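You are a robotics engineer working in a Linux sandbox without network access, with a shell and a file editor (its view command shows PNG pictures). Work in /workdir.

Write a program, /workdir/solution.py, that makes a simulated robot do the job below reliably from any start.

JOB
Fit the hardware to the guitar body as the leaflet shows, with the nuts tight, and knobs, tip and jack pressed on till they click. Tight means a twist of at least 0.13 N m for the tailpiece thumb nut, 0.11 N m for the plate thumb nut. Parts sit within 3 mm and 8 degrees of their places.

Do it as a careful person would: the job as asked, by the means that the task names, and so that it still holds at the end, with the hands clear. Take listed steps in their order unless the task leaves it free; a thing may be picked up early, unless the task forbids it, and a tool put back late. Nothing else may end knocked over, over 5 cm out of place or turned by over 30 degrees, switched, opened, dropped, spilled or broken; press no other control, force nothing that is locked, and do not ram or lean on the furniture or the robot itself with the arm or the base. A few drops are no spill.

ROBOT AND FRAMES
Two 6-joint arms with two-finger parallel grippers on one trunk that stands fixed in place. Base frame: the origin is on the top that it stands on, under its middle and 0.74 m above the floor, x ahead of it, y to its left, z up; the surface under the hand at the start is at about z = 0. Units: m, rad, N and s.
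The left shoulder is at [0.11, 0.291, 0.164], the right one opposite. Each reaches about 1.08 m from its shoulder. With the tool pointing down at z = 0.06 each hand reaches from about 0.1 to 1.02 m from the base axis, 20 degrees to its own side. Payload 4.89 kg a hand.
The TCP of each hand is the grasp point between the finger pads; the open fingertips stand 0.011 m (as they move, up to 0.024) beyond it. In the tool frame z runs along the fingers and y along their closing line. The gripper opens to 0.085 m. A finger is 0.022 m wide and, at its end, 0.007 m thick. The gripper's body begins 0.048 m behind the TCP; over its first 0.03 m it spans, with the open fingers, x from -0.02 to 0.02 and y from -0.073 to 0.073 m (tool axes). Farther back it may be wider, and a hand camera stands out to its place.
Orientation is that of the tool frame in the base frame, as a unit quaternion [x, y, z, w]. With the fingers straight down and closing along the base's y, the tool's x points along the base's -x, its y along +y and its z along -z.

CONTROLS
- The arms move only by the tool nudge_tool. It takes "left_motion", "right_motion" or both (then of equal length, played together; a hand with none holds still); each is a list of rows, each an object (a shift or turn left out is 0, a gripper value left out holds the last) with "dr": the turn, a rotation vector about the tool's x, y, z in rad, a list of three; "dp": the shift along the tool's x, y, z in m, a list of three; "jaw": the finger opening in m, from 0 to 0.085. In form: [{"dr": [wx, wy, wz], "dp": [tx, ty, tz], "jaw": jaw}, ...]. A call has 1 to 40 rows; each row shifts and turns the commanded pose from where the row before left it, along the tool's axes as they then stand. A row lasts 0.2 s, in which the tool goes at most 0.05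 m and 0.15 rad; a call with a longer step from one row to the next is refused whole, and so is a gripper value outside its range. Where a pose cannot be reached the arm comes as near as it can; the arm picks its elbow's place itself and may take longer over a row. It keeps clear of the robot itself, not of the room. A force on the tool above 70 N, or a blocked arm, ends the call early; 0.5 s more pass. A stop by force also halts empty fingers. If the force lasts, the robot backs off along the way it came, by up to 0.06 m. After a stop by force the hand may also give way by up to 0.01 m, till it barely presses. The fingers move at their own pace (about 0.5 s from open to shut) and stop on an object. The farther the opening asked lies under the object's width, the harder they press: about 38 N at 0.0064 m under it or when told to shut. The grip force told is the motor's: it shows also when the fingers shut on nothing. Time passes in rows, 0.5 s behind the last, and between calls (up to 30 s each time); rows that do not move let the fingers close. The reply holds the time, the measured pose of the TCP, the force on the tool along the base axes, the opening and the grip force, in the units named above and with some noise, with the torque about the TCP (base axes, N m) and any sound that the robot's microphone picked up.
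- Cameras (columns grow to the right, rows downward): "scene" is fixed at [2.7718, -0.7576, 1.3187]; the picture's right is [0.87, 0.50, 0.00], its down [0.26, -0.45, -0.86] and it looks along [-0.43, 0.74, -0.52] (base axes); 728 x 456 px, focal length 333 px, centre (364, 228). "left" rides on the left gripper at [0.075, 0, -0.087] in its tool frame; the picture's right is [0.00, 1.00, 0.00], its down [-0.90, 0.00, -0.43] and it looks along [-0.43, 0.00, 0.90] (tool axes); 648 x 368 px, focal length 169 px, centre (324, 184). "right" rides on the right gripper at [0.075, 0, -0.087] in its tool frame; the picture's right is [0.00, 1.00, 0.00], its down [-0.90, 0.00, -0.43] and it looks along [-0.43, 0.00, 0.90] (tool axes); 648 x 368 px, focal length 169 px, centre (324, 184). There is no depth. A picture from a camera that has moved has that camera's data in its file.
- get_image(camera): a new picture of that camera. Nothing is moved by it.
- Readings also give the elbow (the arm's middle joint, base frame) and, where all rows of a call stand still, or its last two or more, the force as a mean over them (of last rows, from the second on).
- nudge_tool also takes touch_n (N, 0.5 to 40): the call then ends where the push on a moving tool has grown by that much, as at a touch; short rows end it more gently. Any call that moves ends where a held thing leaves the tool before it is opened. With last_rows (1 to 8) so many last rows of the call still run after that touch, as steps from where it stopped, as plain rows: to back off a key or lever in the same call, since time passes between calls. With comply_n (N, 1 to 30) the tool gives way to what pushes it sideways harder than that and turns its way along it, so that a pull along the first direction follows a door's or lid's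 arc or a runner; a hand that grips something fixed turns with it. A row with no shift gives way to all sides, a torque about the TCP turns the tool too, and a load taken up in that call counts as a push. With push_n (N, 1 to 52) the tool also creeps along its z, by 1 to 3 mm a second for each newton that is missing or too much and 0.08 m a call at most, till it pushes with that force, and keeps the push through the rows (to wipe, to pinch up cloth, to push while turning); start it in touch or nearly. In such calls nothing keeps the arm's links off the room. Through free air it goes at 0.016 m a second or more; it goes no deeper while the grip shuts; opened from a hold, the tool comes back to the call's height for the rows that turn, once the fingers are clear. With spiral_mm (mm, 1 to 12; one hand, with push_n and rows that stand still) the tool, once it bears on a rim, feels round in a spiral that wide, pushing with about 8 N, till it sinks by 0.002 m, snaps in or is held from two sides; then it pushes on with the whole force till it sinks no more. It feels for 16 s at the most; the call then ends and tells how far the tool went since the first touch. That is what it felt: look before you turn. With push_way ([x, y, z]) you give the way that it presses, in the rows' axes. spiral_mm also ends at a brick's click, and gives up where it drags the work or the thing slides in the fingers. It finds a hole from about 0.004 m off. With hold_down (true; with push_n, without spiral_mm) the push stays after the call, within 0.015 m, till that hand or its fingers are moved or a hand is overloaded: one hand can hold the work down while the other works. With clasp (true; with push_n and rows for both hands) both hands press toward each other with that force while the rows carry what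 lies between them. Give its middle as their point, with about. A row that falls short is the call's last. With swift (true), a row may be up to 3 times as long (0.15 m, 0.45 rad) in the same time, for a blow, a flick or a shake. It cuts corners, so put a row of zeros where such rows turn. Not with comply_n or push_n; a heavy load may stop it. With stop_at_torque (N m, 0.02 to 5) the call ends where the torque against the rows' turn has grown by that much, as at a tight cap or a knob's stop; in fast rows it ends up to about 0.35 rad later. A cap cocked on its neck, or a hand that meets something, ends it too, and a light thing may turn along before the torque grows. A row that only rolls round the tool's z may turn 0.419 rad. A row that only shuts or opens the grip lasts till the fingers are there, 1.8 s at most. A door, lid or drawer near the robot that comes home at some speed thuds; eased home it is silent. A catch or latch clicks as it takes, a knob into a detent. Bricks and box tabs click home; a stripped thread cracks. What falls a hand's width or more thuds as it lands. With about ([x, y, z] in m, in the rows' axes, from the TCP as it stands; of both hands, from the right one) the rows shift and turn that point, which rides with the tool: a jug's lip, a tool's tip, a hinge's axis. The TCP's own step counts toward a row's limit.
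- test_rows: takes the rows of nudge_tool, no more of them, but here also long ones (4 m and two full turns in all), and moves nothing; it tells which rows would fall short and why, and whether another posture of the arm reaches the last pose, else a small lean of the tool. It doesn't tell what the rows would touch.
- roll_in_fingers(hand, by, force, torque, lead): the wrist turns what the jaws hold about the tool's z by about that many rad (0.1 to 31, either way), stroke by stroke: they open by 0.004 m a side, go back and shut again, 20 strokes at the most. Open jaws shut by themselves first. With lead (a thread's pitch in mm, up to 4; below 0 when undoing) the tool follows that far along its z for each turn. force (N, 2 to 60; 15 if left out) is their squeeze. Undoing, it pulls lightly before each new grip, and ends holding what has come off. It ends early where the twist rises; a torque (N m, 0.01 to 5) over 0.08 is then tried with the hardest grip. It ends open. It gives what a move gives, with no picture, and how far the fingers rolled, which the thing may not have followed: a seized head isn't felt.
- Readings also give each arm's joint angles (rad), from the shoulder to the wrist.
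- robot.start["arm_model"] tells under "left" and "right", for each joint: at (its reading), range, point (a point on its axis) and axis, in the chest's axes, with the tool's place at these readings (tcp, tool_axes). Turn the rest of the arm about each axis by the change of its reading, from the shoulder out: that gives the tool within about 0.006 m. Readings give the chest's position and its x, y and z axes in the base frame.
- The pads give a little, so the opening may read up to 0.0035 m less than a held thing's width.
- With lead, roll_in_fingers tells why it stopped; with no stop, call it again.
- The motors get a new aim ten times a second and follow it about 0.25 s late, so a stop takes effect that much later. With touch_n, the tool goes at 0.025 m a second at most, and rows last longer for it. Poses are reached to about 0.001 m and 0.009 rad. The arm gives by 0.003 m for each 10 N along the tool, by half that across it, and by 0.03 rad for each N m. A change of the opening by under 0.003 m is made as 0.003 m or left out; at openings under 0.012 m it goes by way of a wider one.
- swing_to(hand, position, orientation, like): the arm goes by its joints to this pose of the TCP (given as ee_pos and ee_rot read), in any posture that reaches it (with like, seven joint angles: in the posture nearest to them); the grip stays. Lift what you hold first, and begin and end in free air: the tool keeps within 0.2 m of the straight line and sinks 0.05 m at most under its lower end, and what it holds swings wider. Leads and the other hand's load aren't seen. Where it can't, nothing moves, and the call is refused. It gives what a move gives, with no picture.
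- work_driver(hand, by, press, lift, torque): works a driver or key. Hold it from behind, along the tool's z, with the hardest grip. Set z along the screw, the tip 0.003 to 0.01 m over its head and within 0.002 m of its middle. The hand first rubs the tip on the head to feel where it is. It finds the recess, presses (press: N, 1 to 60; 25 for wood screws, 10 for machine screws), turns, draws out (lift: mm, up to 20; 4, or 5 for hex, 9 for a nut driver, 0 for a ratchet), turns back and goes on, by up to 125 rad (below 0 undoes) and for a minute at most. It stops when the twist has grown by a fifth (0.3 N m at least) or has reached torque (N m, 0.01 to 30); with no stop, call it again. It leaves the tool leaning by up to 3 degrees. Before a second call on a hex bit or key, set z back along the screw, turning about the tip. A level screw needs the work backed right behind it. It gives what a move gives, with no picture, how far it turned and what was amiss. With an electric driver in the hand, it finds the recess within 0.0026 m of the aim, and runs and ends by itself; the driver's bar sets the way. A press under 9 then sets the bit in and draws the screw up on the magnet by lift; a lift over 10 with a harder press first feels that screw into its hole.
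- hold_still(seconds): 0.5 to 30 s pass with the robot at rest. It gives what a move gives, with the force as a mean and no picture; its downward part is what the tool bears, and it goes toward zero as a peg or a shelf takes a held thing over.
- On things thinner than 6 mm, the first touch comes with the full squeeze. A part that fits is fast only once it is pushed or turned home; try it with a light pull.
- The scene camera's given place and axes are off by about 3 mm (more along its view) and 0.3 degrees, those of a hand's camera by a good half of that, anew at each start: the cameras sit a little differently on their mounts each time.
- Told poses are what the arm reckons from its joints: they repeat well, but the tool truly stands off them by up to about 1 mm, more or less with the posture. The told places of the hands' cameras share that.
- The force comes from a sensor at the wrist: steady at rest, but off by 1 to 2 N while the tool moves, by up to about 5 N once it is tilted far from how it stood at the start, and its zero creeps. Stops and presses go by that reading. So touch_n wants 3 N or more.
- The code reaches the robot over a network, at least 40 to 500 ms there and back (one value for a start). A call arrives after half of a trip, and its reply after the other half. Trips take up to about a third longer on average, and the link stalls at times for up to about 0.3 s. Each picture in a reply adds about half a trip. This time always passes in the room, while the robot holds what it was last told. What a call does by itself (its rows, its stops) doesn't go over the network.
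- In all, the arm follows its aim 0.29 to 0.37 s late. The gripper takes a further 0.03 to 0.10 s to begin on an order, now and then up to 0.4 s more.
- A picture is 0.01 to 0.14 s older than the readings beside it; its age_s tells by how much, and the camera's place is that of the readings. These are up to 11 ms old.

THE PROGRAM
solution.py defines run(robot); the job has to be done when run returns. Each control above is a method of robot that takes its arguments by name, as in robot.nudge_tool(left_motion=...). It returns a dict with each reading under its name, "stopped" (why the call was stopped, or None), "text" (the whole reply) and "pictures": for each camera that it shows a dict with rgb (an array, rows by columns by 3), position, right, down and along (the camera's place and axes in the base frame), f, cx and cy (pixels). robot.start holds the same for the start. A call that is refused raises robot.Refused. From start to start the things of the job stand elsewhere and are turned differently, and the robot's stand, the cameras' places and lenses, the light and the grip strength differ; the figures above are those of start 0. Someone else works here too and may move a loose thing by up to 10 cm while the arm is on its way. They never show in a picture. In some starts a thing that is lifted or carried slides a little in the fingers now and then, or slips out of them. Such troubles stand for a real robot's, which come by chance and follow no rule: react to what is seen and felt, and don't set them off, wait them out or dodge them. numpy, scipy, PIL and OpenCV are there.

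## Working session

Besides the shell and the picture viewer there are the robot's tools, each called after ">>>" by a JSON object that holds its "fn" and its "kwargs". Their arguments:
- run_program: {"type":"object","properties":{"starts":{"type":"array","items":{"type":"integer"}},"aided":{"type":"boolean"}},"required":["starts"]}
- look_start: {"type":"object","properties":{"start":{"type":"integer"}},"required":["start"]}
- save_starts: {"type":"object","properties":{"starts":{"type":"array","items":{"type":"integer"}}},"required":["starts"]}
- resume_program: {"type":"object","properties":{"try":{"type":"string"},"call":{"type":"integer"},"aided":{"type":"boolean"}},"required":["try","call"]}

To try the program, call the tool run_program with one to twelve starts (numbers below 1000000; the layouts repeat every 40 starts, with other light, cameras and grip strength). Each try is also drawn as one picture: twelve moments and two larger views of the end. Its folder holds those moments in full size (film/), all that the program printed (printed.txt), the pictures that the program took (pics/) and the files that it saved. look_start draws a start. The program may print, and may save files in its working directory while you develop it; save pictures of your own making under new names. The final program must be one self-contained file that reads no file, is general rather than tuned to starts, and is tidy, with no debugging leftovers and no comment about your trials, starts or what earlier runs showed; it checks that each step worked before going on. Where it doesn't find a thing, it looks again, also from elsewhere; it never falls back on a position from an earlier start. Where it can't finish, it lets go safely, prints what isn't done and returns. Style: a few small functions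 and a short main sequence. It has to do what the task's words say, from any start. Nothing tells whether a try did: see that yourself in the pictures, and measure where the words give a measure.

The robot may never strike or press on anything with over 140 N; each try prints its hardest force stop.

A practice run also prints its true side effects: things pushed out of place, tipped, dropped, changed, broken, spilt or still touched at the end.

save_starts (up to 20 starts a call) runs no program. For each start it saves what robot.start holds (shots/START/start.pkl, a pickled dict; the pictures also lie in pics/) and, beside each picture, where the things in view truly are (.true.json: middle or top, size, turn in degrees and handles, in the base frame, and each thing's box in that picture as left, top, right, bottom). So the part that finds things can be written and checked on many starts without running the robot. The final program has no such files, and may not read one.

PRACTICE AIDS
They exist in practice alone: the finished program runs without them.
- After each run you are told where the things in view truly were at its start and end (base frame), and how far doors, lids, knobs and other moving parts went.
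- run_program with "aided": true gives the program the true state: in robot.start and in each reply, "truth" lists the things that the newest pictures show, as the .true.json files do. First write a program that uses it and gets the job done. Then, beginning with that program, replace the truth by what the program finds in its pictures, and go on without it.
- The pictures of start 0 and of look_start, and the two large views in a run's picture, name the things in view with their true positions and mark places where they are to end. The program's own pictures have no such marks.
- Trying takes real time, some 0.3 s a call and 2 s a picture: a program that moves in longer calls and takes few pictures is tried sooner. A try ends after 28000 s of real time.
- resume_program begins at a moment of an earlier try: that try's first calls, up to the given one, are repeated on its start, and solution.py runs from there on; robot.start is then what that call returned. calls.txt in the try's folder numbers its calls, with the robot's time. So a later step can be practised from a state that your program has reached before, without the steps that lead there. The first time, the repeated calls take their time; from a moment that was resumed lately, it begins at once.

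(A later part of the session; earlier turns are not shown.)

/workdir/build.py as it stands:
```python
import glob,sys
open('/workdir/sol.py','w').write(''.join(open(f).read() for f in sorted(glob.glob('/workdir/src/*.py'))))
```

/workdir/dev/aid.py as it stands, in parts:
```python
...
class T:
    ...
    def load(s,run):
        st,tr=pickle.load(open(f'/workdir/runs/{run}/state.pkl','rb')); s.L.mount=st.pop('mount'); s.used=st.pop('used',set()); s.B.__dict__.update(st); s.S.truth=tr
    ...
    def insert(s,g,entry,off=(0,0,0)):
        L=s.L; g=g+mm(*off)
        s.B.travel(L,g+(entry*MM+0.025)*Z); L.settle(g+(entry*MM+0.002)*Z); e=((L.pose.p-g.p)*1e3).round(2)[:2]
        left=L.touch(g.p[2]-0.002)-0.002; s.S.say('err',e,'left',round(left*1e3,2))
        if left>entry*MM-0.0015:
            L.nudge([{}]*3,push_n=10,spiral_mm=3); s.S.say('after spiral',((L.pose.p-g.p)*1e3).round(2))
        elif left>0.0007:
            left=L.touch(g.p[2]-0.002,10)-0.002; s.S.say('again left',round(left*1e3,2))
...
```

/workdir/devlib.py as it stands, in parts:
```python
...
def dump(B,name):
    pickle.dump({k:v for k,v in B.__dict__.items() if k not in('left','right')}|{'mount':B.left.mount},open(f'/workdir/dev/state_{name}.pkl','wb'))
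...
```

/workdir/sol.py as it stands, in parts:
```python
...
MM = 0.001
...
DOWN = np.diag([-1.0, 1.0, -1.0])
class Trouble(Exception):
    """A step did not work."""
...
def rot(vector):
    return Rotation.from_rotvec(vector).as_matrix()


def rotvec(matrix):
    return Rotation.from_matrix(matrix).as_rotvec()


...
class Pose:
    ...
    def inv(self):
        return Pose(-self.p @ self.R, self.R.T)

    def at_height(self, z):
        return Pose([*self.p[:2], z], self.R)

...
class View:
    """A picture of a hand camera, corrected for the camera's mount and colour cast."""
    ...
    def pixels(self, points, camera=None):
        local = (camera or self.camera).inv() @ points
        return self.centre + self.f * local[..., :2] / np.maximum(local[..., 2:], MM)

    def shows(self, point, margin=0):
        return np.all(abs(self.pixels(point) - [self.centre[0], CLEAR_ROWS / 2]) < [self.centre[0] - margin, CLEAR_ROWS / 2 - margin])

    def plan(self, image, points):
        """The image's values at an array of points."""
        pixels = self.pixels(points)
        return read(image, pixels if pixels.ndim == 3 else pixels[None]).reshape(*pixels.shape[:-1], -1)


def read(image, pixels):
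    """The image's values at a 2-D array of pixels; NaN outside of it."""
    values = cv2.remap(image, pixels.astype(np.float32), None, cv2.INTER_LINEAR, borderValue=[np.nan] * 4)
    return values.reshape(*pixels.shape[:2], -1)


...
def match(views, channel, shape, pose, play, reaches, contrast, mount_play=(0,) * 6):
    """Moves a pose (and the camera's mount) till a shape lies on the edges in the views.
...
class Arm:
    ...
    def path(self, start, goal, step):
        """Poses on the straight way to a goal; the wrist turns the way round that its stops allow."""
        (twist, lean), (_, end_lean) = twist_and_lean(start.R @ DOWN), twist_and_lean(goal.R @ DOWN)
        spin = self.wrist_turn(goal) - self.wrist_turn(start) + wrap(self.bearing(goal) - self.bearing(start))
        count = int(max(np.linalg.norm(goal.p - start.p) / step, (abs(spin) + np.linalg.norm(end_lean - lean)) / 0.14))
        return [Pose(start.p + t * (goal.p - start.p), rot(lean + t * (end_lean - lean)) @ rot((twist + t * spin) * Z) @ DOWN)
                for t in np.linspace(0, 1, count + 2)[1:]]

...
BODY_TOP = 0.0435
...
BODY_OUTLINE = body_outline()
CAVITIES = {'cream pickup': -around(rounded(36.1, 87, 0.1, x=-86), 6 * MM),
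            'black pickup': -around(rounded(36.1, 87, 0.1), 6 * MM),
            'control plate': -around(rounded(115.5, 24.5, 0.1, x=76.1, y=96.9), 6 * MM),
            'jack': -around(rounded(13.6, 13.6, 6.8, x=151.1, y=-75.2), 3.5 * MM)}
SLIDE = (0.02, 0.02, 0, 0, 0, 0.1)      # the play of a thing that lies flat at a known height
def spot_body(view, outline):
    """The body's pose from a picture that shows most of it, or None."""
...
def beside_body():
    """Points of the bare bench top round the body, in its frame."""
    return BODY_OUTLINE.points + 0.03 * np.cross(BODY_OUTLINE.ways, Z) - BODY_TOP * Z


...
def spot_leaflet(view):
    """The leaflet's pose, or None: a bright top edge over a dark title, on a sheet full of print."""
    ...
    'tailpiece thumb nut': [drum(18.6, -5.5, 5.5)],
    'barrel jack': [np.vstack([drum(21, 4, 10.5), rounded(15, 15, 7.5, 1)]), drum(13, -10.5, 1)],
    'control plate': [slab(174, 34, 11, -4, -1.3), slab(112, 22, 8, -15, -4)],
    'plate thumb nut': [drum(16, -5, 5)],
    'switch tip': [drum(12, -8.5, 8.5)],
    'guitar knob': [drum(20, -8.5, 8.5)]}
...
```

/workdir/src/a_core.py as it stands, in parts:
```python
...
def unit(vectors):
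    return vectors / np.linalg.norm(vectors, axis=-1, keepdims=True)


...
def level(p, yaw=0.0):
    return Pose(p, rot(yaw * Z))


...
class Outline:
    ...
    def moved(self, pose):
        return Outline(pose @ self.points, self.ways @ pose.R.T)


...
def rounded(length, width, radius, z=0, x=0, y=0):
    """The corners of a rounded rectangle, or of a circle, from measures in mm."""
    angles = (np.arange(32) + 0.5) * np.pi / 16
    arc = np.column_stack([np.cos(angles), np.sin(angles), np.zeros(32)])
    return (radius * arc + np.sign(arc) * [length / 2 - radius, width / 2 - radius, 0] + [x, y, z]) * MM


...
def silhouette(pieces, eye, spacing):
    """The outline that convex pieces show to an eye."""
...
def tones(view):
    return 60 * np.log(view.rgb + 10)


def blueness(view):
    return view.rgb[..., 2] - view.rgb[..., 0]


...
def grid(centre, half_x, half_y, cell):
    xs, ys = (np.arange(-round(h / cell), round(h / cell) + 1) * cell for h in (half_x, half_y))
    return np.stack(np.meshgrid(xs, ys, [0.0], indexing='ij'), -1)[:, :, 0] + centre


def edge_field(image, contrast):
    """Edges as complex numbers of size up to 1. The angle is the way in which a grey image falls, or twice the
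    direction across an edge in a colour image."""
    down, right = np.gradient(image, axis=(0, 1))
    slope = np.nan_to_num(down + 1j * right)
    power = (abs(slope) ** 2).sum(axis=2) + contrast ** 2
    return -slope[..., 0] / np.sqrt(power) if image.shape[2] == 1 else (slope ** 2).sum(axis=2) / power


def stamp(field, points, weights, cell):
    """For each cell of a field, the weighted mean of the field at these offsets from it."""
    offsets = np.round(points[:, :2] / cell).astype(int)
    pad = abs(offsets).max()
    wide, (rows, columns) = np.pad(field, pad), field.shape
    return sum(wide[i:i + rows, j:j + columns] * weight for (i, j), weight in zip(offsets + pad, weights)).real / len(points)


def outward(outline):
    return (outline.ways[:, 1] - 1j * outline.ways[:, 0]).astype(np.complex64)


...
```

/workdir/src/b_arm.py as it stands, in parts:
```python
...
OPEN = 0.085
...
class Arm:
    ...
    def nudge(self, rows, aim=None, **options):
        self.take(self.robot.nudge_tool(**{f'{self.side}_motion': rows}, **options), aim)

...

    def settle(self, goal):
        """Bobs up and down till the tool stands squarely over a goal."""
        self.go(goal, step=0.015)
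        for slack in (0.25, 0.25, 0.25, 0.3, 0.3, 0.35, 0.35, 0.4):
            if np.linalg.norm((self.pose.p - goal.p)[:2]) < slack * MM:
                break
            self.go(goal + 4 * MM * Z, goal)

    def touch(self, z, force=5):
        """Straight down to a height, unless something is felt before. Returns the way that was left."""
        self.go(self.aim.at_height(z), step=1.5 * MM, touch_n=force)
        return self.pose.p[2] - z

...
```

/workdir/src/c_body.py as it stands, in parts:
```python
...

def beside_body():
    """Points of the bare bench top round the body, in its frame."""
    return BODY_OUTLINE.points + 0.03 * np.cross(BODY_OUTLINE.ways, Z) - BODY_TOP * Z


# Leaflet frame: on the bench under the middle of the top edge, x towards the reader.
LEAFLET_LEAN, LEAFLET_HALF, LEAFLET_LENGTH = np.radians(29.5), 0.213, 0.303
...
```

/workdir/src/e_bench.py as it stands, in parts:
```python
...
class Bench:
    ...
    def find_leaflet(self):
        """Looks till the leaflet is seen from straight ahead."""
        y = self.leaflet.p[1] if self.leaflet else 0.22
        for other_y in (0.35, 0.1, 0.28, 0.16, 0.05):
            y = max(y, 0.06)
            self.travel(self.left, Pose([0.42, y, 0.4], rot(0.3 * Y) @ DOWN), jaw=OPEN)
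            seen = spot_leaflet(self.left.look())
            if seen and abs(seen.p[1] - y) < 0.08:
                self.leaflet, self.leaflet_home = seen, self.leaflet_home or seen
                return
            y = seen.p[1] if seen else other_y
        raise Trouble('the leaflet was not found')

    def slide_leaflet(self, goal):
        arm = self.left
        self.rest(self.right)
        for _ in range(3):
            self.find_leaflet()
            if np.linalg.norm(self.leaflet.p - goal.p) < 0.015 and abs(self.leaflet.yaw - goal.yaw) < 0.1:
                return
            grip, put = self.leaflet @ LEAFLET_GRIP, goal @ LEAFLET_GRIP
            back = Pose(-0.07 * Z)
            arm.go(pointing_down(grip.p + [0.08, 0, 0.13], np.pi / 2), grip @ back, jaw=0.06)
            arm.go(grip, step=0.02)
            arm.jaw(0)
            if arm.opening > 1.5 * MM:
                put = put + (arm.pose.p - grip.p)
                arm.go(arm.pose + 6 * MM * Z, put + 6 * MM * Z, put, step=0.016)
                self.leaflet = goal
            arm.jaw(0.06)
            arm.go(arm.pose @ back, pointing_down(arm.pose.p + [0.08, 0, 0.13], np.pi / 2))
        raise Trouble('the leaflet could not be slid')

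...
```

```bash
cd /workdir && python3 - <<'E'
import sys; sys.path.insert(0,'/workdir/dev')
from data import *
ims=[]
for n in (39,17,22):
    d=pickle.load(open(f'runs/027_start{n}/data.pkl','rb'))
    for s in d['shots']:
        if s['name']=='leaflet':
            v=View(s,Pose(),np.ones(3)); p=spot_leaflet(v)
            print(n,s['p'],p and (p.p,round(np.degrees(p.yaw),1)),[(t['centre'],t['yaw']) for t in s['truth'] if t['name']=='guitar leaflet'])
            im=s['rgb'].copy()
            if p:
                for y in (-0.213,0.213): cv2.circle(im,tuple(v.pixels(p@LEAFLET_FACE@np.array([0,y,0])).astype(int)),3,(255,0,0),1)
            ims.append(im)
cv2.imwrite('pics/m.png',np.vstack([np.hstack(ims[i:i+2]) for i in (0,2,4,6,8)])[...,::-1])
E
```

```text
39 [0.4194, 0.2188, 0.4009] (array([0.191 , 0.3375, 0.    ]), np.float64(-7.0)) []
39 [0.4194, 0.3385, 0.4001] (array([0.19  , 0.3345, 0.    ]), np.float64(-7.0)) []
39 [0.4199, 0.3349, 0.4003] (array([0.1835, 0.3255, 0.    ]), np.float64(-8.5)) [([0.25, 0.329, 0.133], 83.0)]
39 [0.4197, 0.0592, 0.4007] (array([0.1815, 0.0305, 0.    ]), np.float64(0.5)) []
39 [0.4211, 0.0595, 0.4008] (array([0.1835, 0.0495, 0.    ]), np.float64(-0.5)) []
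17 [0.4194, 0.2191, 0.4014] (array([0.1975, 0.2535, 0.    ]), np.float64(1.5)) []
17 [0.4194, 0.2534, 0.4001] (array([0.198 , 0.2545, 0.    ]), np.float64(1.5)) []
17 [0.4204, 0.0602, 0.4] (array([0.186 , 0.0195, 0.    ]), np.float64(0.5)) []
17 [0.4158, 0.0601, 0.3978] (array([0.186 , 0.0085, 0.    ]), np.float64(0.5)) []
17 [0.42, 0.253, 0.3995] (array([0.194 , 0.2575, 0.    ]), np.float64(1.5)) []
22 [0.4192, 0.2197, 0.401] (array([0.2255, 0.2815, 0.    ]), np.float64(-10.5)) [([0.279, 0.272, 0.133], 80.0)]
22 [0.4201, 0.2813, 0.4] (array([0.2255, 0.2815, 0.    ]), np.float64(-10.5)) [([0.279, 0.272, 0.133], 80.0)]
22 [0.42, 0.0596, 0.4003] (array([0.1785, 0.0195, 0.    ]), np.float64(0.0)) []
22 [0.4232, 0.058, 0.3984] (array([0.1865, 0.0005, 0.    ]), np.float64(0.0)) [([0.241, 0.022, 0.133], 90.0)]
22 [0.4202, 0.2811, 0.4003] (array([0.2225, 0.2825, 0.    ]), np.float64(-10.5)) [([0.276, 0.272, 0.133], 80.0)]
```

View /workdir/pics/m.png

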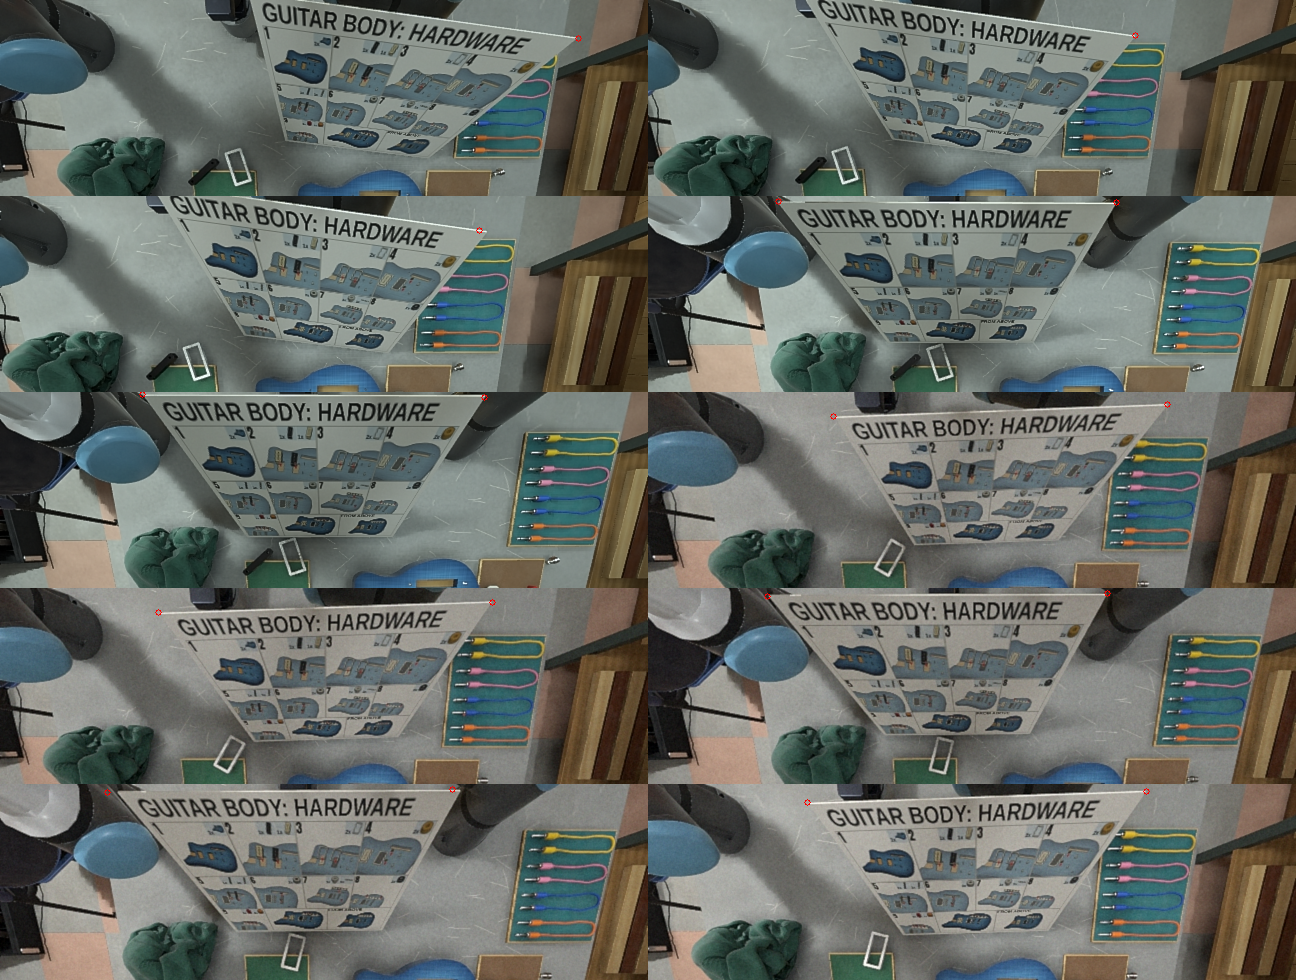

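```bash
cd /workdir && python3 - <<'E'
s=open('src/e_bench.py').read()
s=s.replace("rot(0.3 * Y) @ DOWN","rot(0.45 * Y) @ DOWN")
s=s.replace("arm.go(arm.pose + 6 * MM * Z, put + 6 * MM * Z, put, step=0.016)","arm.go(arm.pose + 5 * MM * Z, put + 5 * MM * Z, put + 2 * MM * Z, step=0.016)")
s=s.replace("self.leaflet.p - goal.p) < 0.015","self.leaflet.p - goal.p) < 0.02")
open('src/e_bench.py','w').write(s)
s=open('src/b_arm.py').read()
a=s.index('    def go(');b=s.index('    def settle')
s=s[:a]+'''    def follow(self, goals, jaw=None, step=0.045, **options):
        poses = [self.aim]
        for goal in goals:
            poses += self.path(poses[-1], goal, step)
        rows = [{'dp': (a.inv() @ b.p).tolist(), 'dr': rotvec(a.R.T @ b.R).tolist()} for a, b in zip(poses, poses[1:])]
        if jaw is not None:
            rows[0]['jaw'] = float(min(jaw, OPEN))
        for first in range(0, len(rows), 40):
            self.nudge(rows[first:first + 40], poses[:first + 41][-1], **options)
            if self.stopped:
                break

    def go(self, *goals, **options):
        self.follow(goals, **options)
        if not self.arrived and not self.stopped:
            self.follow(goals[-1:], **options)
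        if not self.arrived:
            raise Trouble(f'the {self.side} arm did not get there ({self.stopped or "out of reach"})')

'''+s[b:]
s=s.replace("self.go(self.aim.at_height(z), step=1.5 * MM, touch_n=force)","self.follow([self.aim.at_height(z)], step=1.5 * MM, touch_n=force)")
open('src/b_arm.py','w').write(s)
E
cat > dev/data.py <<'E'
import sys; sys.path.insert(0,'/workdir')
from devlib import *
import glob,os
ALL=sum(CAVITIES.values(),BODY_OUTLINE)
def prep(f):
    """views (calibrated, balanced) with tags, truth"""
    d=pickle.load(open(f'/workdir/runs/{f}/data.pkl','rb')); sh=d['shots']; one=np.ones(3)
    c=f'/workdir/runs/{f}/cal.pkl'
    if not os.path.exists(c):
        i=[k for k,s in enumerate(sh) if s['hand']=='left' and abs(s['p'][2]-0.36)<0.01][0]
        v0=View(sh[i],Pose(),one); body=spot_body(v0,ALL)
        body,share,mount=match([View(s,Pose(),one) for s in sh[i+1:i+7]],blueness,lambda e:ALL,body,SLIDE,(7,4,2,2),12,(0.002,0.002,0.003,0.004,0.004,0.004))
        bal={}
        w=[View(s,Pose(),one) for s in sh if s['name']=='white'] or [View(s,Pose(),one) for s in sh if s['hand']=='right' and s['p'][2]>0.18]
        for h,vs in (('left',[v0]),('right',w)):
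            if vs: bal[h]=128/np.nanmedian(np.vstack([v.plan(v.rgb,body@beside_body()) for v in vs]),axis=0)
        pickle.dump(((body.p,body.R),share,(mount.p,mount.R),bal),open(c,'wb'))
    body,share,mount,bal=pickle.load(open(c,'rb')); body,mount=Pose(*body),Pose(*mount)
    views=[]
    for s in sh:
        if s['hand'] in bal:
            v=View(s,mount if s['hand']=='left' else Pose(),bal[s['hand']]); v.tag=s['name']; v.truth=s['truth']; v.hand=s['hand']; v.tcp=s['p']; views.append(v)
    return dict(name=f,body=body,share=share,views=views,truth=d['truth'],bal=bal,mount=mount)
NEW=sorted(os.path.basename(p) for p in glob.glob('/workdir/runs/02[789]_*') if os.path.exists(p+'/data.pkl'))
E
rm -f dev/sets.pkl; python3 build.py; python3 - <<'E'
import sys; sys.path.insert(0,'/workdir/dev')
from data import *
tiles=[]
for f in NEW:
    d=prep(f)
    for n in ('barrel jack','switch tip'):
        t=d['truth'].get(n,[None])[0]
        if not t or not 30<t['tilt']<150: continue
        for v in [v for v in d['views'] if v.tag=='close '+n][:2]:
            c=v.pixels(np.array(t['centre'])); s=3 if n=='barrel jack' else 4
            im=cv2.warpAffine(np.clip(v.rgb,0,255).astype(np.uint8),np.float32([[s,0,-s*c[0]+100],[0,s,-s*c[1]+100]]),(200,200),flags=cv2.INTER_CUBIC)
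            cv2.putText(im,f"{f[9:]} y{t['yaw']}",(2,12),0,0.4,(255,255,0),1); tiles.append((n,len(tiles),im))
tiles=[t[2] for t in sorted(tiles)]; tiles+=[np.zeros((200,200,3),np.uint8)]*(-len(tiles)%8)
cv2.imwrite('pics/m.png',np.vstack([np.hstack(tiles[i:i+8]) for i in range(0,len(tiles),8)])[...,::-1])
E
```

```text
(no output)
```

View /workdir/pics/m.png

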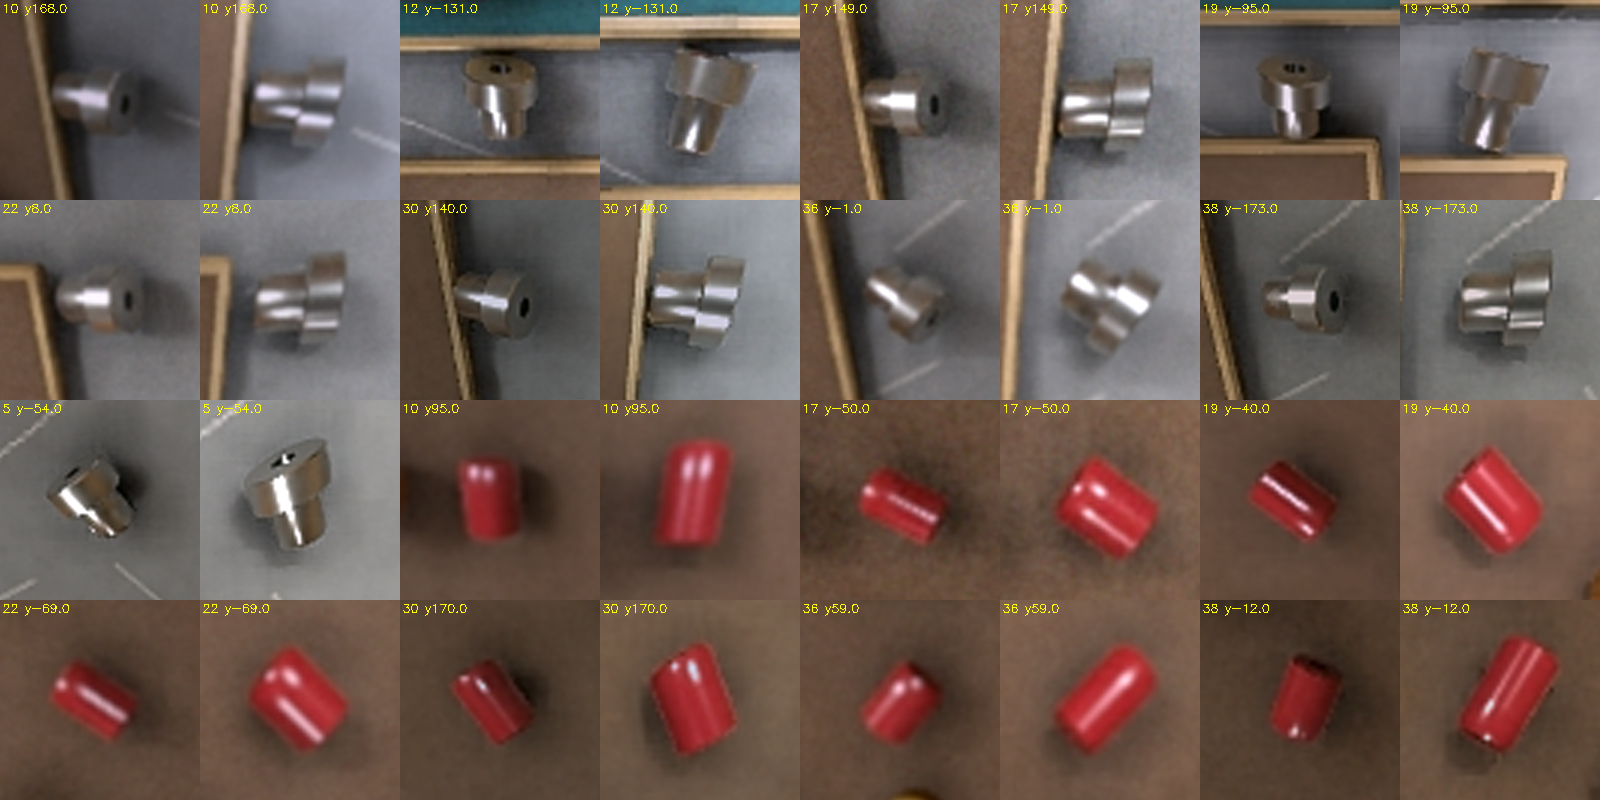

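```bash
cd /workdir && cat > src/d_parts.py <<'E'


# ---------------------------------------------------------------- the parts

BOARD_TOP = 0.009
FLOORS = (0, BOARD_TOP, BODY_TOP)


def slab(length, width, radius, low, high, x=0, y=0):
    return np.vstack([rounded(length, width, radius, z, x, y) for z in (low, high)])


def drum(diameter, low, high):
    return slab(diameter, diameter, diameter / 2, low, high)


class Part:
    """A kind of part. Its frame lies in its middle, with x along it and z up as it is fitted.

    pieces: its convex pieces; colour: the middle and spread of its brightness, redness and yellowness.
    """

    def __init__(self, name, pieces, colour, spread):
        self.name, self.pieces, self.colour, self.spread = name, pieces, np.array(colour), np.array(spread)
        self.size = np.ptp(np.vstack(pieces), axis=0)
        self.round = self.size[0] < 0.03
        self.cell = max(self.size[0] / 40, 1.25 * MM)

    def outline(self, eye):
        return silhouette(self.pieces, eye, 1.3 * self.cell)

    def likeness(self, colours):
        return np.nan_to_num(1 / (1 + (((colours - self.colour) / self.spread) ** 4).sum(axis=-1)))

    def rests(self):
        """The ways in which it can lie, each with the turns about the vertical that look different."""
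        step = 3.6 * self.cell / self.size.max()
        if self.round:
            return [(np.eye(3), [0]), (rot(np.pi * X), [0]), (rot(1.45 * Y), np.arange(0, 2 * np.pi, step))]
        return [(rot(lean * X), np.arange(0, np.pi, step)) for lean in (0, np.pi / 2)]


PICKUP = [slab(86, 35, 5, -14, 14)]
CREAM_PICKUP = Part('cream pickup', PICKUP, (0.4, 0.05, 0.12), (0.45, 0.1, 0.14))
BLACK_PICKUP = Part('black pickup', PICKUP, (-0.9, 0, 0), (0.6, 0.12, 0.15))
RING = Part('pickup ring', [slab(101, 7, 1, -4, 4, y=y) for y in (-21.5, 21.5)] + [slab(7, 50, 1, -4, 4, x=x) for x in (-47, 47)],
            (0.5, 0.02, -0.02), (0.45, 0.1, 0.12))
COLLAR = Part('bridge collar', [drum(15, -4, 4)], (-0.2, 0.23, 0.7), (0.9, 0.14, 0.35))
TAILPIECE = Part('tailpiece', [slab(106, 18, 5, -6.5, 6.5)], (-1.0, 0, -0.03), (0.65, 0.15, 0.15))
BRIDGE = Part('guitar bridge', [slab(92, 14, 3, -7, 4), slab(60, 7, 0.5, 4, 7)], (-0.1, 0.07, 0.2), (0.9, 0.17, 0.4))
TAIL_NUT = Part('tailpiece thumb nut', [drum(18.6, -5.5, 5.5)], (-0.1, 0.05, 0.04), (0.9, 0.14, 0.2))
JACK = Part('barrel jack', [drum(21, 2, 10.5), drum(13, -10.5, 2)], (-0.1, 0.05, 0.04), (0.9, 0.14, 0.2))
PLATE = Part('control plate', [slab(174, 34, 11, -4, -1.3), slab(112, 22, 8, -15, -4)], (0.3, 0.03, -0.02), (0.5, 0.1, 0.12))
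PLATE_NUT = Part('plate thumb nut', [drum(16, -5, 5)], (-1.35, 0.02, -0.02), (0.65, 0.17, 0.17))
TIP = Part('switch tip', [drum(12, -8.5, 8.5)], (-0.6, 1.05, -0.04), (0.7, 0.45, 0.2))
KNOB = Part('guitar knob', [drum(20, -8.5, 8.5)], (-0.25, 0.46, 0.95), (0.6, 0.17, 0.45))
PARTS = [CREAM_PICKUP, BLACK_PICKUP, RING, COLLAR, TAILPIECE, BRIDGE, TAIL_NUT, JACK, PLATE, PLATE_NUT, TIP, KNOB]


def spot(part, views, centre, half_x, half_y):
    """Scores and rough poses of the places round a centre that look like the part, the best first."""
    images = [(view, cv2.GaussianBlur(tones(view), (0, 0), 0.7), np.float32(part.likeness(colours(view)))) for view in views]
    found = []
    for rest, yaws in part.rests():
        outline = part.outline(rest.T @ (0.25 * Z)).moved(Pose(R=rest))
        for floor in FLOORS:
            height = floor - (np.vstack(part.pieces) @ rest[2]).min()
            places = grid([*centre[:2], height + outline.points[:, 2].mean()], half_x, half_y, part.cell)
            edges, like, total = 0, 0, 0.05
            for view, tone, likeness in images:
                plan = view.plan(tone, places)
                weight = np.float32(unit(view.camera.p - places)[..., 2] ** 6 * np.isfinite(plan[..., 0]))
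                edges, total = edges + weight * edge_field(plan, 3), total + weight
                like = like + weight * np.nan_to_num(view.plan(likeness, places)[..., 0])
            scores = []
            for yaw in yaws:
                turned = outline.moved(level(np.zeros(3), yaw))
                inside = turned.points - 2.5 * MM * np.cross(turned.ways, Z)
                scores.append(stamp(edges / total, turned.points, outward(turned).conj() ** 2, part.cell)
                              * stamp(like / total, inside, np.ones(len(inside), np.float32), part.cell))
            best, turn = np.max(scores, axis=0), np.argmax(scores, axis=0)
            for i, j in np.argwhere((best > 0.12) & (best == cv2.dilate(best, np.ones((11, 11))))):
                found.append((best[i, j], Pose([*places[i, j, :2], height], rot(yaws[turn[i, j]] * Z) @ rest)))
    return sorted(found, key=lambda entry: -entry[0])
E
python3 - <<'E'
s=open('/workdir/src/a_core.py').read()
s=s.replace('''def blueness(view):''','''def colours(view):
    """Brightness against the bench top, redness and yellowness."""
    red, green, blue = np.log((view.rgb + 10) / 138).transpose(2, 0, 1)
    return np.dstack([(red + green + blue) / 3, red - green, green - blue])


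def blueness(view):''')
s=s.replace("slope = np.nan_to_num(down + 1j * right)","slope = np.nan_to_num(down + 1j * right).astype(np.complex64)")
open('/workdir/src/a_core.py','w').write(s)
E
python3 build.py
cat > dev/e1.py <<'E'
import sys; sys.path.insert(0,'/workdir/dev')
from data import *
import time
def distinct(found,r):
    out=[]
    for s,p in found:
        if all(np.linalg.norm((p.p-q.p)[:2])>r for _,q in out): out.append((s,p))
    return out
GREEN=[CREAM_PICKUP,BLACK_PICKUP,RING,TAILPIECE,BRIDGE]
for f in (sys.argv[1:] or NEW):
    d=prep(f); y=d['body'].p[1]; line=f[4:]+': '
    for part in PARTS:
        g=part in GREEN
        vs=[v for v in d['views'] if v.tag==('gsurvey' if g else 'bsurvey')]
        if not vs: continue
        t0=time.time(); found=distinct(spot(part,vs,[0.56,y+(-0.38 if g else 0.35)],0.29,0.21),0.018)
        tr={tuple(t['centre']) for v in vs for t in v.truth if t['name']==part.name}|{tuple(t['centre']) for t in d['truth'].get(part.name,[])}
        hit=[min(np.linalg.norm((p.p-t)[:2]) for t in np.array(list(tr)))<0.012 for s,p in found]
        n={RING:2,COLLAR:2,TAIL_NUT:2,PLATE_NUT:2,KNOB:3}.get(part,1)
        line+=part.name.replace('thumb ','').replace('guitar ','').replace(' ','_')[-9:]+' '+''.join(('+' if h else '-')+f'{s*100:.0f}' for (s,p),h in list(zip(found,hit))[:n+1])
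        if sum(hit[:n+1])<n: line+=f'(!!{[(i,round(found[i][0]*100)) for i,h in enumerate(hit) if h]})'
        line+=' '
    print(line,f'{time.time()-t0:.1f}s',flush=True)
E
python3 dev/e1.py
```

```text
Traceback (most recent call last):
  File "/workdir/dev/e1.py", line 16, in <module>
    t0=time.time(); found=distinct(spot(part,vs,[0.56,y+(-0.38 if g else 0.35)],0.29,0.21),0.018)
                                   ~~~~^^^^^^^^^^^^^^^^^^^^^^^^^^^^^^^^^^^^^^^^^^^^^^^^^^^
  File "/workdir/sol.py", line 551, in spot
    outline = part.outline(rest.T @ (0.25 * Z)).moved(Pose(R=rest))
              ~~~~~~~~~~~~^^^^^^^^^^^^^^^^^^^^^
  File "/workdir/sol.py", line 516, in outline
    return silhouette(self.pieces, eye, 1.3 * self.cell)
  File "/workdir/sol.py", line 123, in silhouette
    hulls = [piece[cv2.convexHull(flat(piece)).ravel()] for piece in pieces]
             ~~~~~^^^^^^^^^^^^^^^^^^^^^^^^^^^^^^^^^^^^^
IndexError: arrays used as indices must be of integer (or boolean) type
```

```bash
cd /workdir && sed -i 's/cv2.convexHull(flat(piece)).ravel()/cv2.convexHull(flat(piece), returnPoints=False).ravel()/' src/a_core.py && python3 build.py && python3 - <<'E'
from sol import *
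for part in (KNOB,RING,JACK):
  for eye in ([0,0,0.25],[0.1,0.05,0.2]):
    o=part.outline(np.array(eye)); out=np.cross(o.ways,Z)
    print(part.name,len(o.points),((out*o.points)[:,:2].sum(1)>0).mean(),o.points[:,2].mean())
E
python3 dev/e1.py
```

```text
guitar knob 39 1.0 0.008500000000000002
guitar knob 60 0.65 0.0003468485691818325
pickup ring 147 0.5034013605442177 2.7210884353741427e-05
pickup ring 147 0.5170068027210885 -2.7210884353741616e-05
barrel jack 41 1.0 0.0105
barrel jack 51 0.7843137254901961 0.00425274980220736
start10: am_pickup +74-46 ck_pickup +51-20 ckup_ring +32+31-30 ge_collar +64+56-18 tailpiece +58-31 bridge +70-51 piece_nut +85+82-34 rrel_jack -68-55(!![(5, 30)]) rol_plate +85-40 plate_nut +47+34-19 witch_tip +36 knob +75+74+59-14  2.3s
start12: am_pickup -50+41 ck_pickup +43-16 ckup_ring +30-28+28 ge_collar +63+53-17 tailpiece +39-27 bridge -49-49(!![(8, 47)]) piece_nut +75+68-31 rrel_jack -51-45(!![(12, 24)]) rol_plate +69-50 plate_nut +70+30-18 witch_tip +52 knob +76+66+56-13  2.4s
start14: am_pickup +62-32 ck_pickup +48-20 ckup_ring +46+46-40 ge_collar +58+57-13 tailpiece +50-26 bridge +72-48 piece_nut +87+65-38 rrel_jack -67-47(!![(2, 46)]) rol_plate +60-40 plate_nut +65+37-22 witch_tip +52 knob +82+73+70  2.2s
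start17: am_pickup +59-37 ck_pickup +50-17 ckup_ring +46+46-40 ge_collar +68+58-18 tailpiece +41-30 bridge +52-50 piece_nut +77+53-31 rrel_jack -59-41(!![(15, 22)]) rol_plate +84-52 plate_nut +56+35-21 witch_tip +32 knob +77+66+62-12  2.3s
start19: am_pickup +72-39 ck_pickup +53-22 ckup_ring +72+72-72 ge_collar +65+64-14 tailpiece +58-28 bridge +65-50 piece_nut +60+59-34 rrel_jack -45-45(!![(6, 28)]) rol_plate +69-36 plate_nut +41+39-20 witch_tip +28 knob +77+69+57-18  2.2s
start22: am_pickup +76-44 ck_pickup +42-20 ckup_ring +80+78-60 ge_collar +57+53-21 tailpiece +40-34 bridge +75-49 piece_nut +87+61-36 rrel_jack -63-43(!![(10, 28)]) rol_plate +90-49 plate_nut +60+39-22 witch_tip +26 knob +79+77+73-28  2.2s
start25: am_pickup +56-39 ck_pickup +46-18 ckup_ring +59-53+51 tailpiece +50-21 bridge -51-49(!![(8, 46)])  1.2s
start30: am_pickup +85-29 ck_pickup +56-20 ckup_ring +83+80-76 ge_collar +62+59-27 tailpiece +54-32 bridge +59-50 piece_nut +73+43-34 rrel_jack -47-39(!![(3, 34)]) rol_plate +84-35 plate_nut +71+69-23 witch_tip +29-15 knob +67+63+56  2.3s
start36: am_pickup +58-36 ck_pickup +40-18 ckup_ring +49+46-43 ge_collar +76+60-18 tailpiece +52-28 bridge +63-50 piece_nut +67+64-35 rrel_jack -60-48(!![(12, 22)]) rol_plate +85-56 plate_nut +65+51-25 witch_tip +32 knob +82+77+66-13  2.3s
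start38: am_pickup +69-40 ck_pickup +50-28 ckup_ring +64-57+56 ge_collar +72+49-14 tailpiece +64-28 bridge +60-55 piece_nut +63+46-42 rrel_jack -46+45 rol_plate +78-36 plate_nut +63+42-25 witch_tip +29 knob +81+79+68-12  2.5s
start39: am_pickup -46-37(!![(3, 36)]) ck_pickup +31-15 ckup_ring +33+30-29 tailpiece +40-27 bridge +62-51  1.2s
start5: am_pickup +65-42 ck_pickup +43-30 ckup_ring +67+65-56 ge_collar +54+54-15 tailpiece +62-33 bridge -63-55(!![(3, 51)]) piece_nut +65+62-39 rrel_jack -52-46(!![(14, 23)]) rol_plate +80-48 plate_nut +65+46-30 witch_tip +47 knob +76+65+65-13  2.3s
```

```bash
cd /workdir && cat > dev/e2.py <<'E'
import sys; sys.path.insert(0,'/workdir/dev')
from data import *
def distinct(found,r):
    out=[]
    for s,p in found:
        if all(np.linalg.norm((p.p-q.p)[:2])>r for _,q in out): out.append((s,p))
    return out
GREEN=[CREAM_PICKUP,BLACK_PICKUP,RING,TAILPIECE,BRIDGE]
rows=[]
for a in sys.argv[1:]:
    f,pn=a.split(':'); d=prep([x for x in NEW if x.endswith('start'+f)][0]); part=globals()[pn]; y=d['body'].p[1]; g=part in GREEN
    vs=[v for v in d['views'] if v.tag==('gsurvey' if g else 'bsurvey')]
    found=distinct(spot(part,vs,[0.56,y+(-0.38 if g else 0.35)],0.29,0.21),0.018); tiles=[]
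    tr=np.array([t['centre'] for t in d['truth'][part.name]])
    hits=[e for e in found if np.linalg.norm((e[1].p-tr)[:,:2],axis=1).min()<0.012][:1]
    for s,p in (found[:9]+hits+found)[:10]:
        v=min([v for v in vs if v.shows(p.p,8)] or vs,key=lambda v:np.linalg.norm(v.camera.p-p.p)); c=v.pixels(p.p); k=4.5 if part.round else 1.8
        im=cv2.warpAffine(np.clip(v.rgb,0,255).astype(np.uint8),np.float32([[k,0,-k*c[0]+80],[0,k,-k*c[1]+80]]),(160,160),flags=cv2.INTER_CUBIC)
        for q in (v.pixels(part.outline(p.inv()@v.camera.p).moved(p).points)-c)*k+80: cv2.circle(im,tuple(q.astype(int)),0,(255,0,255),1)
        cv2.putText(im,f'{f} {s:.2f} z{p.p[2]*1e3:.0f}',(2,12),0,0.4,(255,255,0),1); tiles.append(im)
    rows.append(np.hstack(tiles))
cv2.imwrite('pics/m.png',np.vstack(rows)[...,::-1])
E
python3 dev/e2.py 12:JACK 17:JACK 5:JACK 12:BRIDGE 39:CREAM_PICKUP 38:RING 10:RING
```

```text
(no output)
```

View /workdir/pics/m.png

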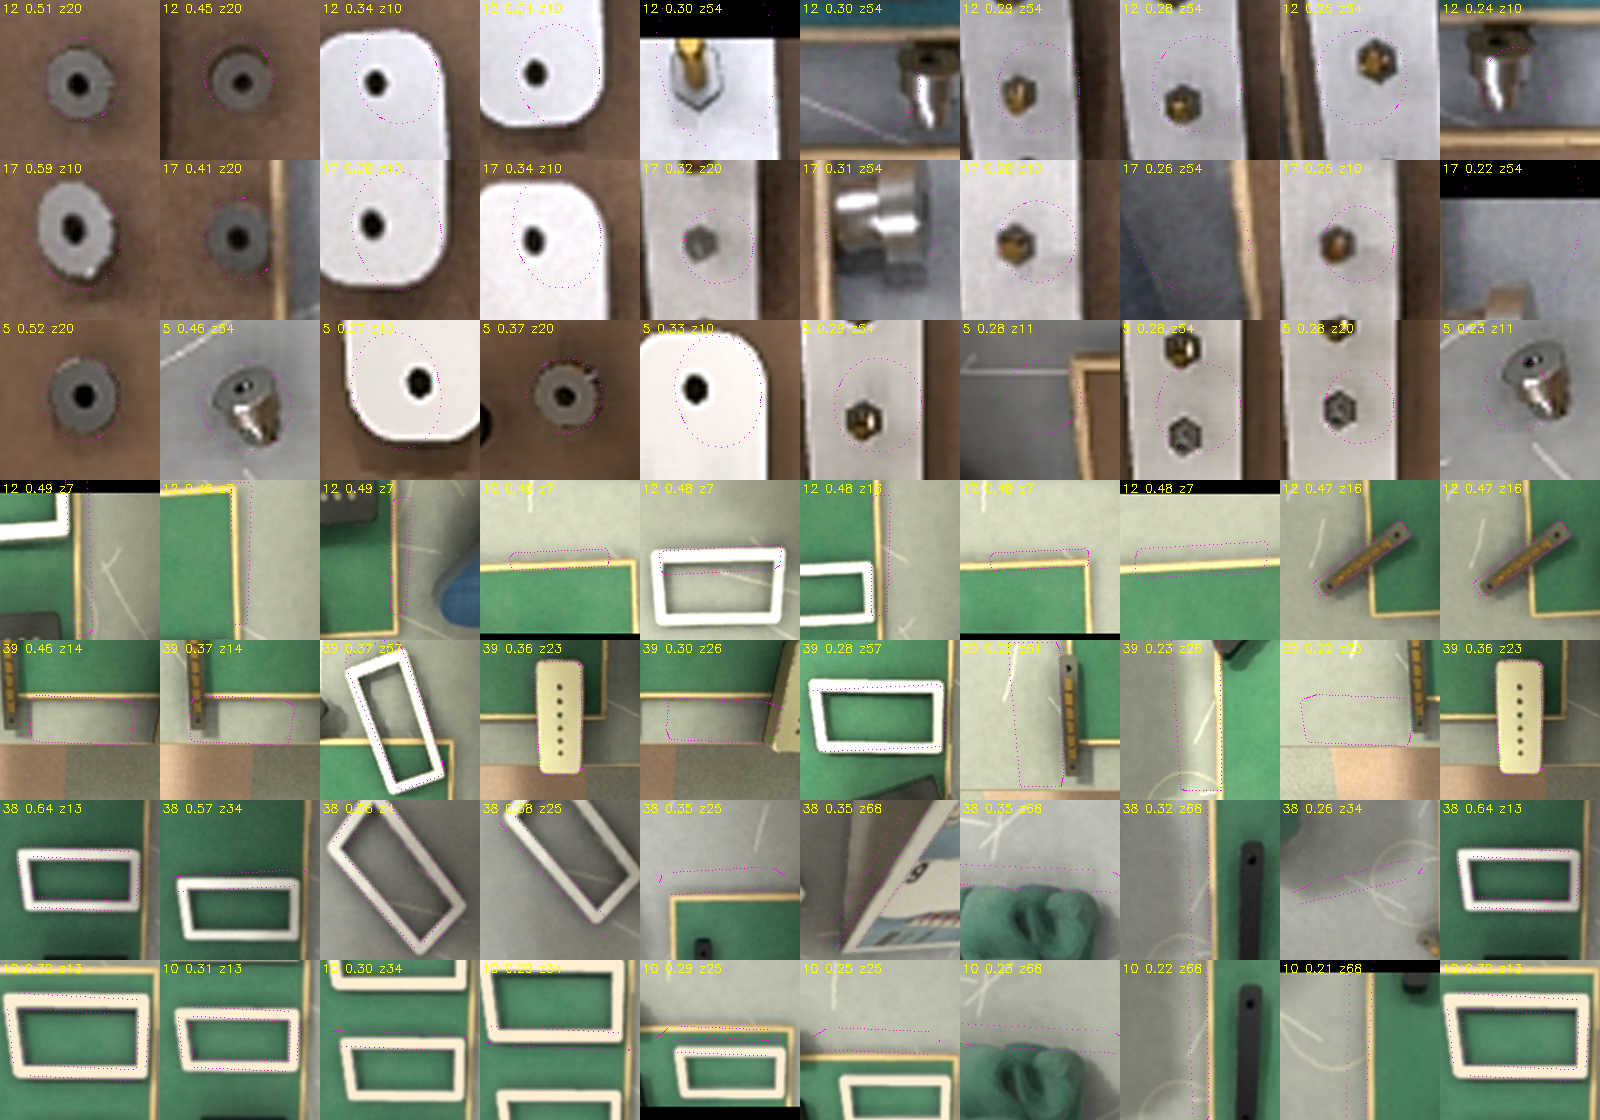

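```bash
cd /workdir && python3 - <<'E'
s=open('src/c_body.py').read()
a=s.index('def beside_body'); b=s.index('# Leaflet frame')
s=s[:a]+'''def white_balance(view):
    """The gains that make the bench top, the greyest thing in a view from high up, mid grey."""
    samples = view.plan(view.rgb, grid([0.55, view.camera.p[1], 0], 0.22, 0.5, 0.01)).reshape(-1, 3) + 1
    samples = samples[np.isfinite(samples[:, 0])]
    grey = np.ones(3)
    for _ in range(3):
        tint = np.log(samples / grey).std(axis=1)
        grey = np.median(samples[tint <= np.percentile(tint, 35)], axis=0)
    return 128 / grey


'''+s[b:]
open('src/c_body.py','w').write(s)
s=open('src/d_parts.py').read()
s=s.replace('''                scores.append(stamp(edges / total, turned.points, outward(turned).conj() ** 2, part.cell)
                              * stamp(like / total, inside, np.ones(len(inside), np.float32), part.cell))
''','''                met = [stamp(edges, turned.points[side], outward(turned)[side].conj() ** 2, part.cell) for side in sides]
                scores.append(np.prod(np.maximum(met, 0.03), axis=0) ** 0.25
                              * stamp(like, inside, np.ones(len(inside), np.float32), part.cell))
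''').replace('''            scores = []
''','''            edges, like, scores = edges / total, like / total, []
''').replace('''        for floor in FLOORS:
''','''        sides = [np.round(np.angle(outward(outline)) / (np.pi / 2)) % 4 == side for side in range(4)]
        for floor in floors:
''').replace("def spot(part, views, centre, half_x, half_y):","def spot(part, views, centre, half_x, half_y, floors=(0, BOARD_TOP)):").replace("best > 0.12","best > 0.08")
open('src/d_parts.py','w').write(s)
s=open('dev/data.py').read()
s=s.replace("bal[h]=128/np.nanmedian(np.vstack([v.plan(v.rgb,body@beside_body()) for v in vs]),axis=0)","bal[h]=white_balance(vs[0])")
open('dev/data.py','w').write(s)
E
rm runs/*/cal.pkl; python3 build.py; python3 - <<'E'
import sys; sys.path.insert(0,'/workdir/dev')
from data import *
st={}
for f in NEW:
    d=prep(f); print(f,{h:b.round(2) for h,b in d['bal'].items()})
    for part in PARTS:
        for v in d['views']:
            if v.tag=='close '+part.name or v.tag.endswith('survey'):
                for t in v.truth:
                    if t['name']==part.name and t['tilt']==0 and np.linalg.norm((v.camera.p-t['centre'])[:2])<0.13:
                        p=level(t['centre'],np.radians(t['yaw']+(0 if part is PLATE else 90)))
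                        o=part.outline(0.25*Z).moved(p); c=v.plan(colours(v),o.points-3*MM*np.cross(o.ways,Z))
                        if np.isfinite(c).all(): st.setdefault(part.name,[]).append(np.median(c,axis=0))
for k,c in st.items():
    c=np.array(c); print(k,len(c),*[np.percentile(c[:,i],[1,10,50,90,99]).round(2) for i in range(3)])
E
python3 dev/e1.py
```

```text
027_start10 {'left': array([0.84, 0.82, 0.88], dtype=float32), 'right': array([0.78, 0.71, 0.7 ], dtype=float32)}
027_start12 {'left': array([0.96, 0.93, 0.97], dtype=float32), 'right': array([0.98, 0.94, 0.96], dtype=float32)}
027_start14 {'left': array([0.95, 0.92, 0.95], dtype=float32), 'right': array([1.11, 1.07, 1.13], dtype=float32)}
027_start17 {'left': array([0.99, 0.99, 1.02], dtype=float32), 'right': array([0.96, 0.95, 0.96], dtype=float32)}
027_start19 {'left': array([0.82, 0.77, 0.79], dtype=float32), 'right': array([0.79, 0.76, 0.78], dtype=float32)}
027_start22 {'left': array([0.86, 0.84, 0.85], dtype=float32), 'right': array([0.8 , 0.81, 0.85], dtype=float32)}
027_start25 {'left': array([0.8 , 0.79, 0.81], dtype=float32), 'right': array([0.76, 0.76, 0.79], dtype=float32)}
027_start30 {'left': array([0.71, 0.68, 0.72], dtype=float32), 'right': array([0.79, 0.73, 0.76], dtype=float32)}
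027_start36 {'left': array([0.97, 0.98, 1.03], dtype=float32), 'right': array([0.96, 0.96, 1.01], dtype=float32)}
027_start38 {'left': array([0.86, 0.81, 0.84], dtype=float32), 'right': array([0.99, 0.94, 0.97], dtype=float32)}
027_start39 {'left': array([1.14, 1.05, 1.1 ], dtype=float32), 'right': array([0.92, 0.89, 0.98], dtype=float32)}
027_start5 {'left': array([1.11, 1.06, 1.14], dtype=float32), 'right': array([0.86, 0.85, 0.91], dtype=float32)}
black pickup 48 [-1.21 -1.13 -0.96 -0.81 -0.76] [-0.16 -0.05 -0.01  0.01  0.04] [-0.02 -0.01  0.01  0.06  0.1 ]
pickup ring 83 [0.06 0.21 0.37 0.52 0.64] [-0.01  0.    0.01  0.06  0.08] [-0.04 -0.03 -0.01  0.02  0.02]
bridge collar 100 [-0.87 -0.79 -0.55  0.09  0.5 ] [0.03 0.19 0.25 0.28 0.3 ] [0.45 0.64 0.73 0.79 0.85]
tailpiece 38 [-1.35 -1.3  -1.18 -0.92 -0.73] [-0.2  -0.07 -0.02  0.    0.02] [-0.06 -0.05 -0.01  0.01  0.09]
guitar bridge 27 [-0.79 -0.71 -0.57 -0.29 -0.18] [0.   0.01 0.05 0.08 0.11] [0.01 0.04 0.11 0.15 0.18]
tailpiece thumb nut 87 [-0.95 -0.58 -0.35  0.11  0.43] [0.   0.02 0.07 0.09 0.1 ] [-0.    0.02  0.08  0.11  0.13]
control plate 24 [0.14 0.22 0.31 0.4  0.48] [0.02 0.02 0.03 0.04 0.04] [0.   0.02 0.02 0.04 0.04]
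plate thumb nut 106 [-1.81 -1.59 -1.27 -0.64 -0.27] [-0.04 -0.03  0.01  0.09  0.16] [-0.08 -0.07 -0.02  0.05  0.16]
guitar knob 121 [-0.56 -0.5  -0.27 -0.09  0.01] [0.35 0.39 0.43 0.46 0.47] [0.58 0.72 0.91 0.99 1.05]
cream pickup 33 [-0.01  0.06  0.17  0.32  0.4 ] [0.04 0.04 0.05 0.06 0.07] [0.12 0.13 0.14 0.17 0.17]
barrel jack 3 [-0.4  -0.37 -0.24  0.04  0.1 ] [0.   0.01 0.06 0.06 0.07] [0.01 0.02 0.08 0.09 0.09]
switch tip 1 [-0.77 -0.77 -0.77 -0.77 -0.77] [1.23 1.23 1.23 1.23 1.23] [-0.01 -0.01 -0.01 -0.01 -0.01]Traceback (most recent call last):
  File "/workdir/dev/e1.py", line 16, in <module>
    t0=time.time(); found=distinct(spot(part,vs,[0.56,y+(-0.38 if g else 0.35)],0.29,0.21),0.018)
                                   ~~~~^^^^^^^^^^^^^^^^^^^^^^^^^^^^^^^^^^^^^^^^^^^^^^^^^^^
  File "/workdir/sol.py", line 572, in spot
    met = [stamp(edges, turned.points[side], outward(turned)[side].conj() ** 2, part.cell) for side in sides]
           ~~~~~^^^^^^^^^^^^^^^^^^^^^^^^^^^^^^^^^^^^^^^^^^^^^^^^^^^^^^^^^^^^^^^^^^^^^^^^^^
  File "/workdir/sol.py", line 203, in stamp
    pad = abs(offsets).max()
    return umr_maximum(a, axis, None, out, keepdims, initial, where)
ValueError: zero-size array to reduction operation maximum which has no identity
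```

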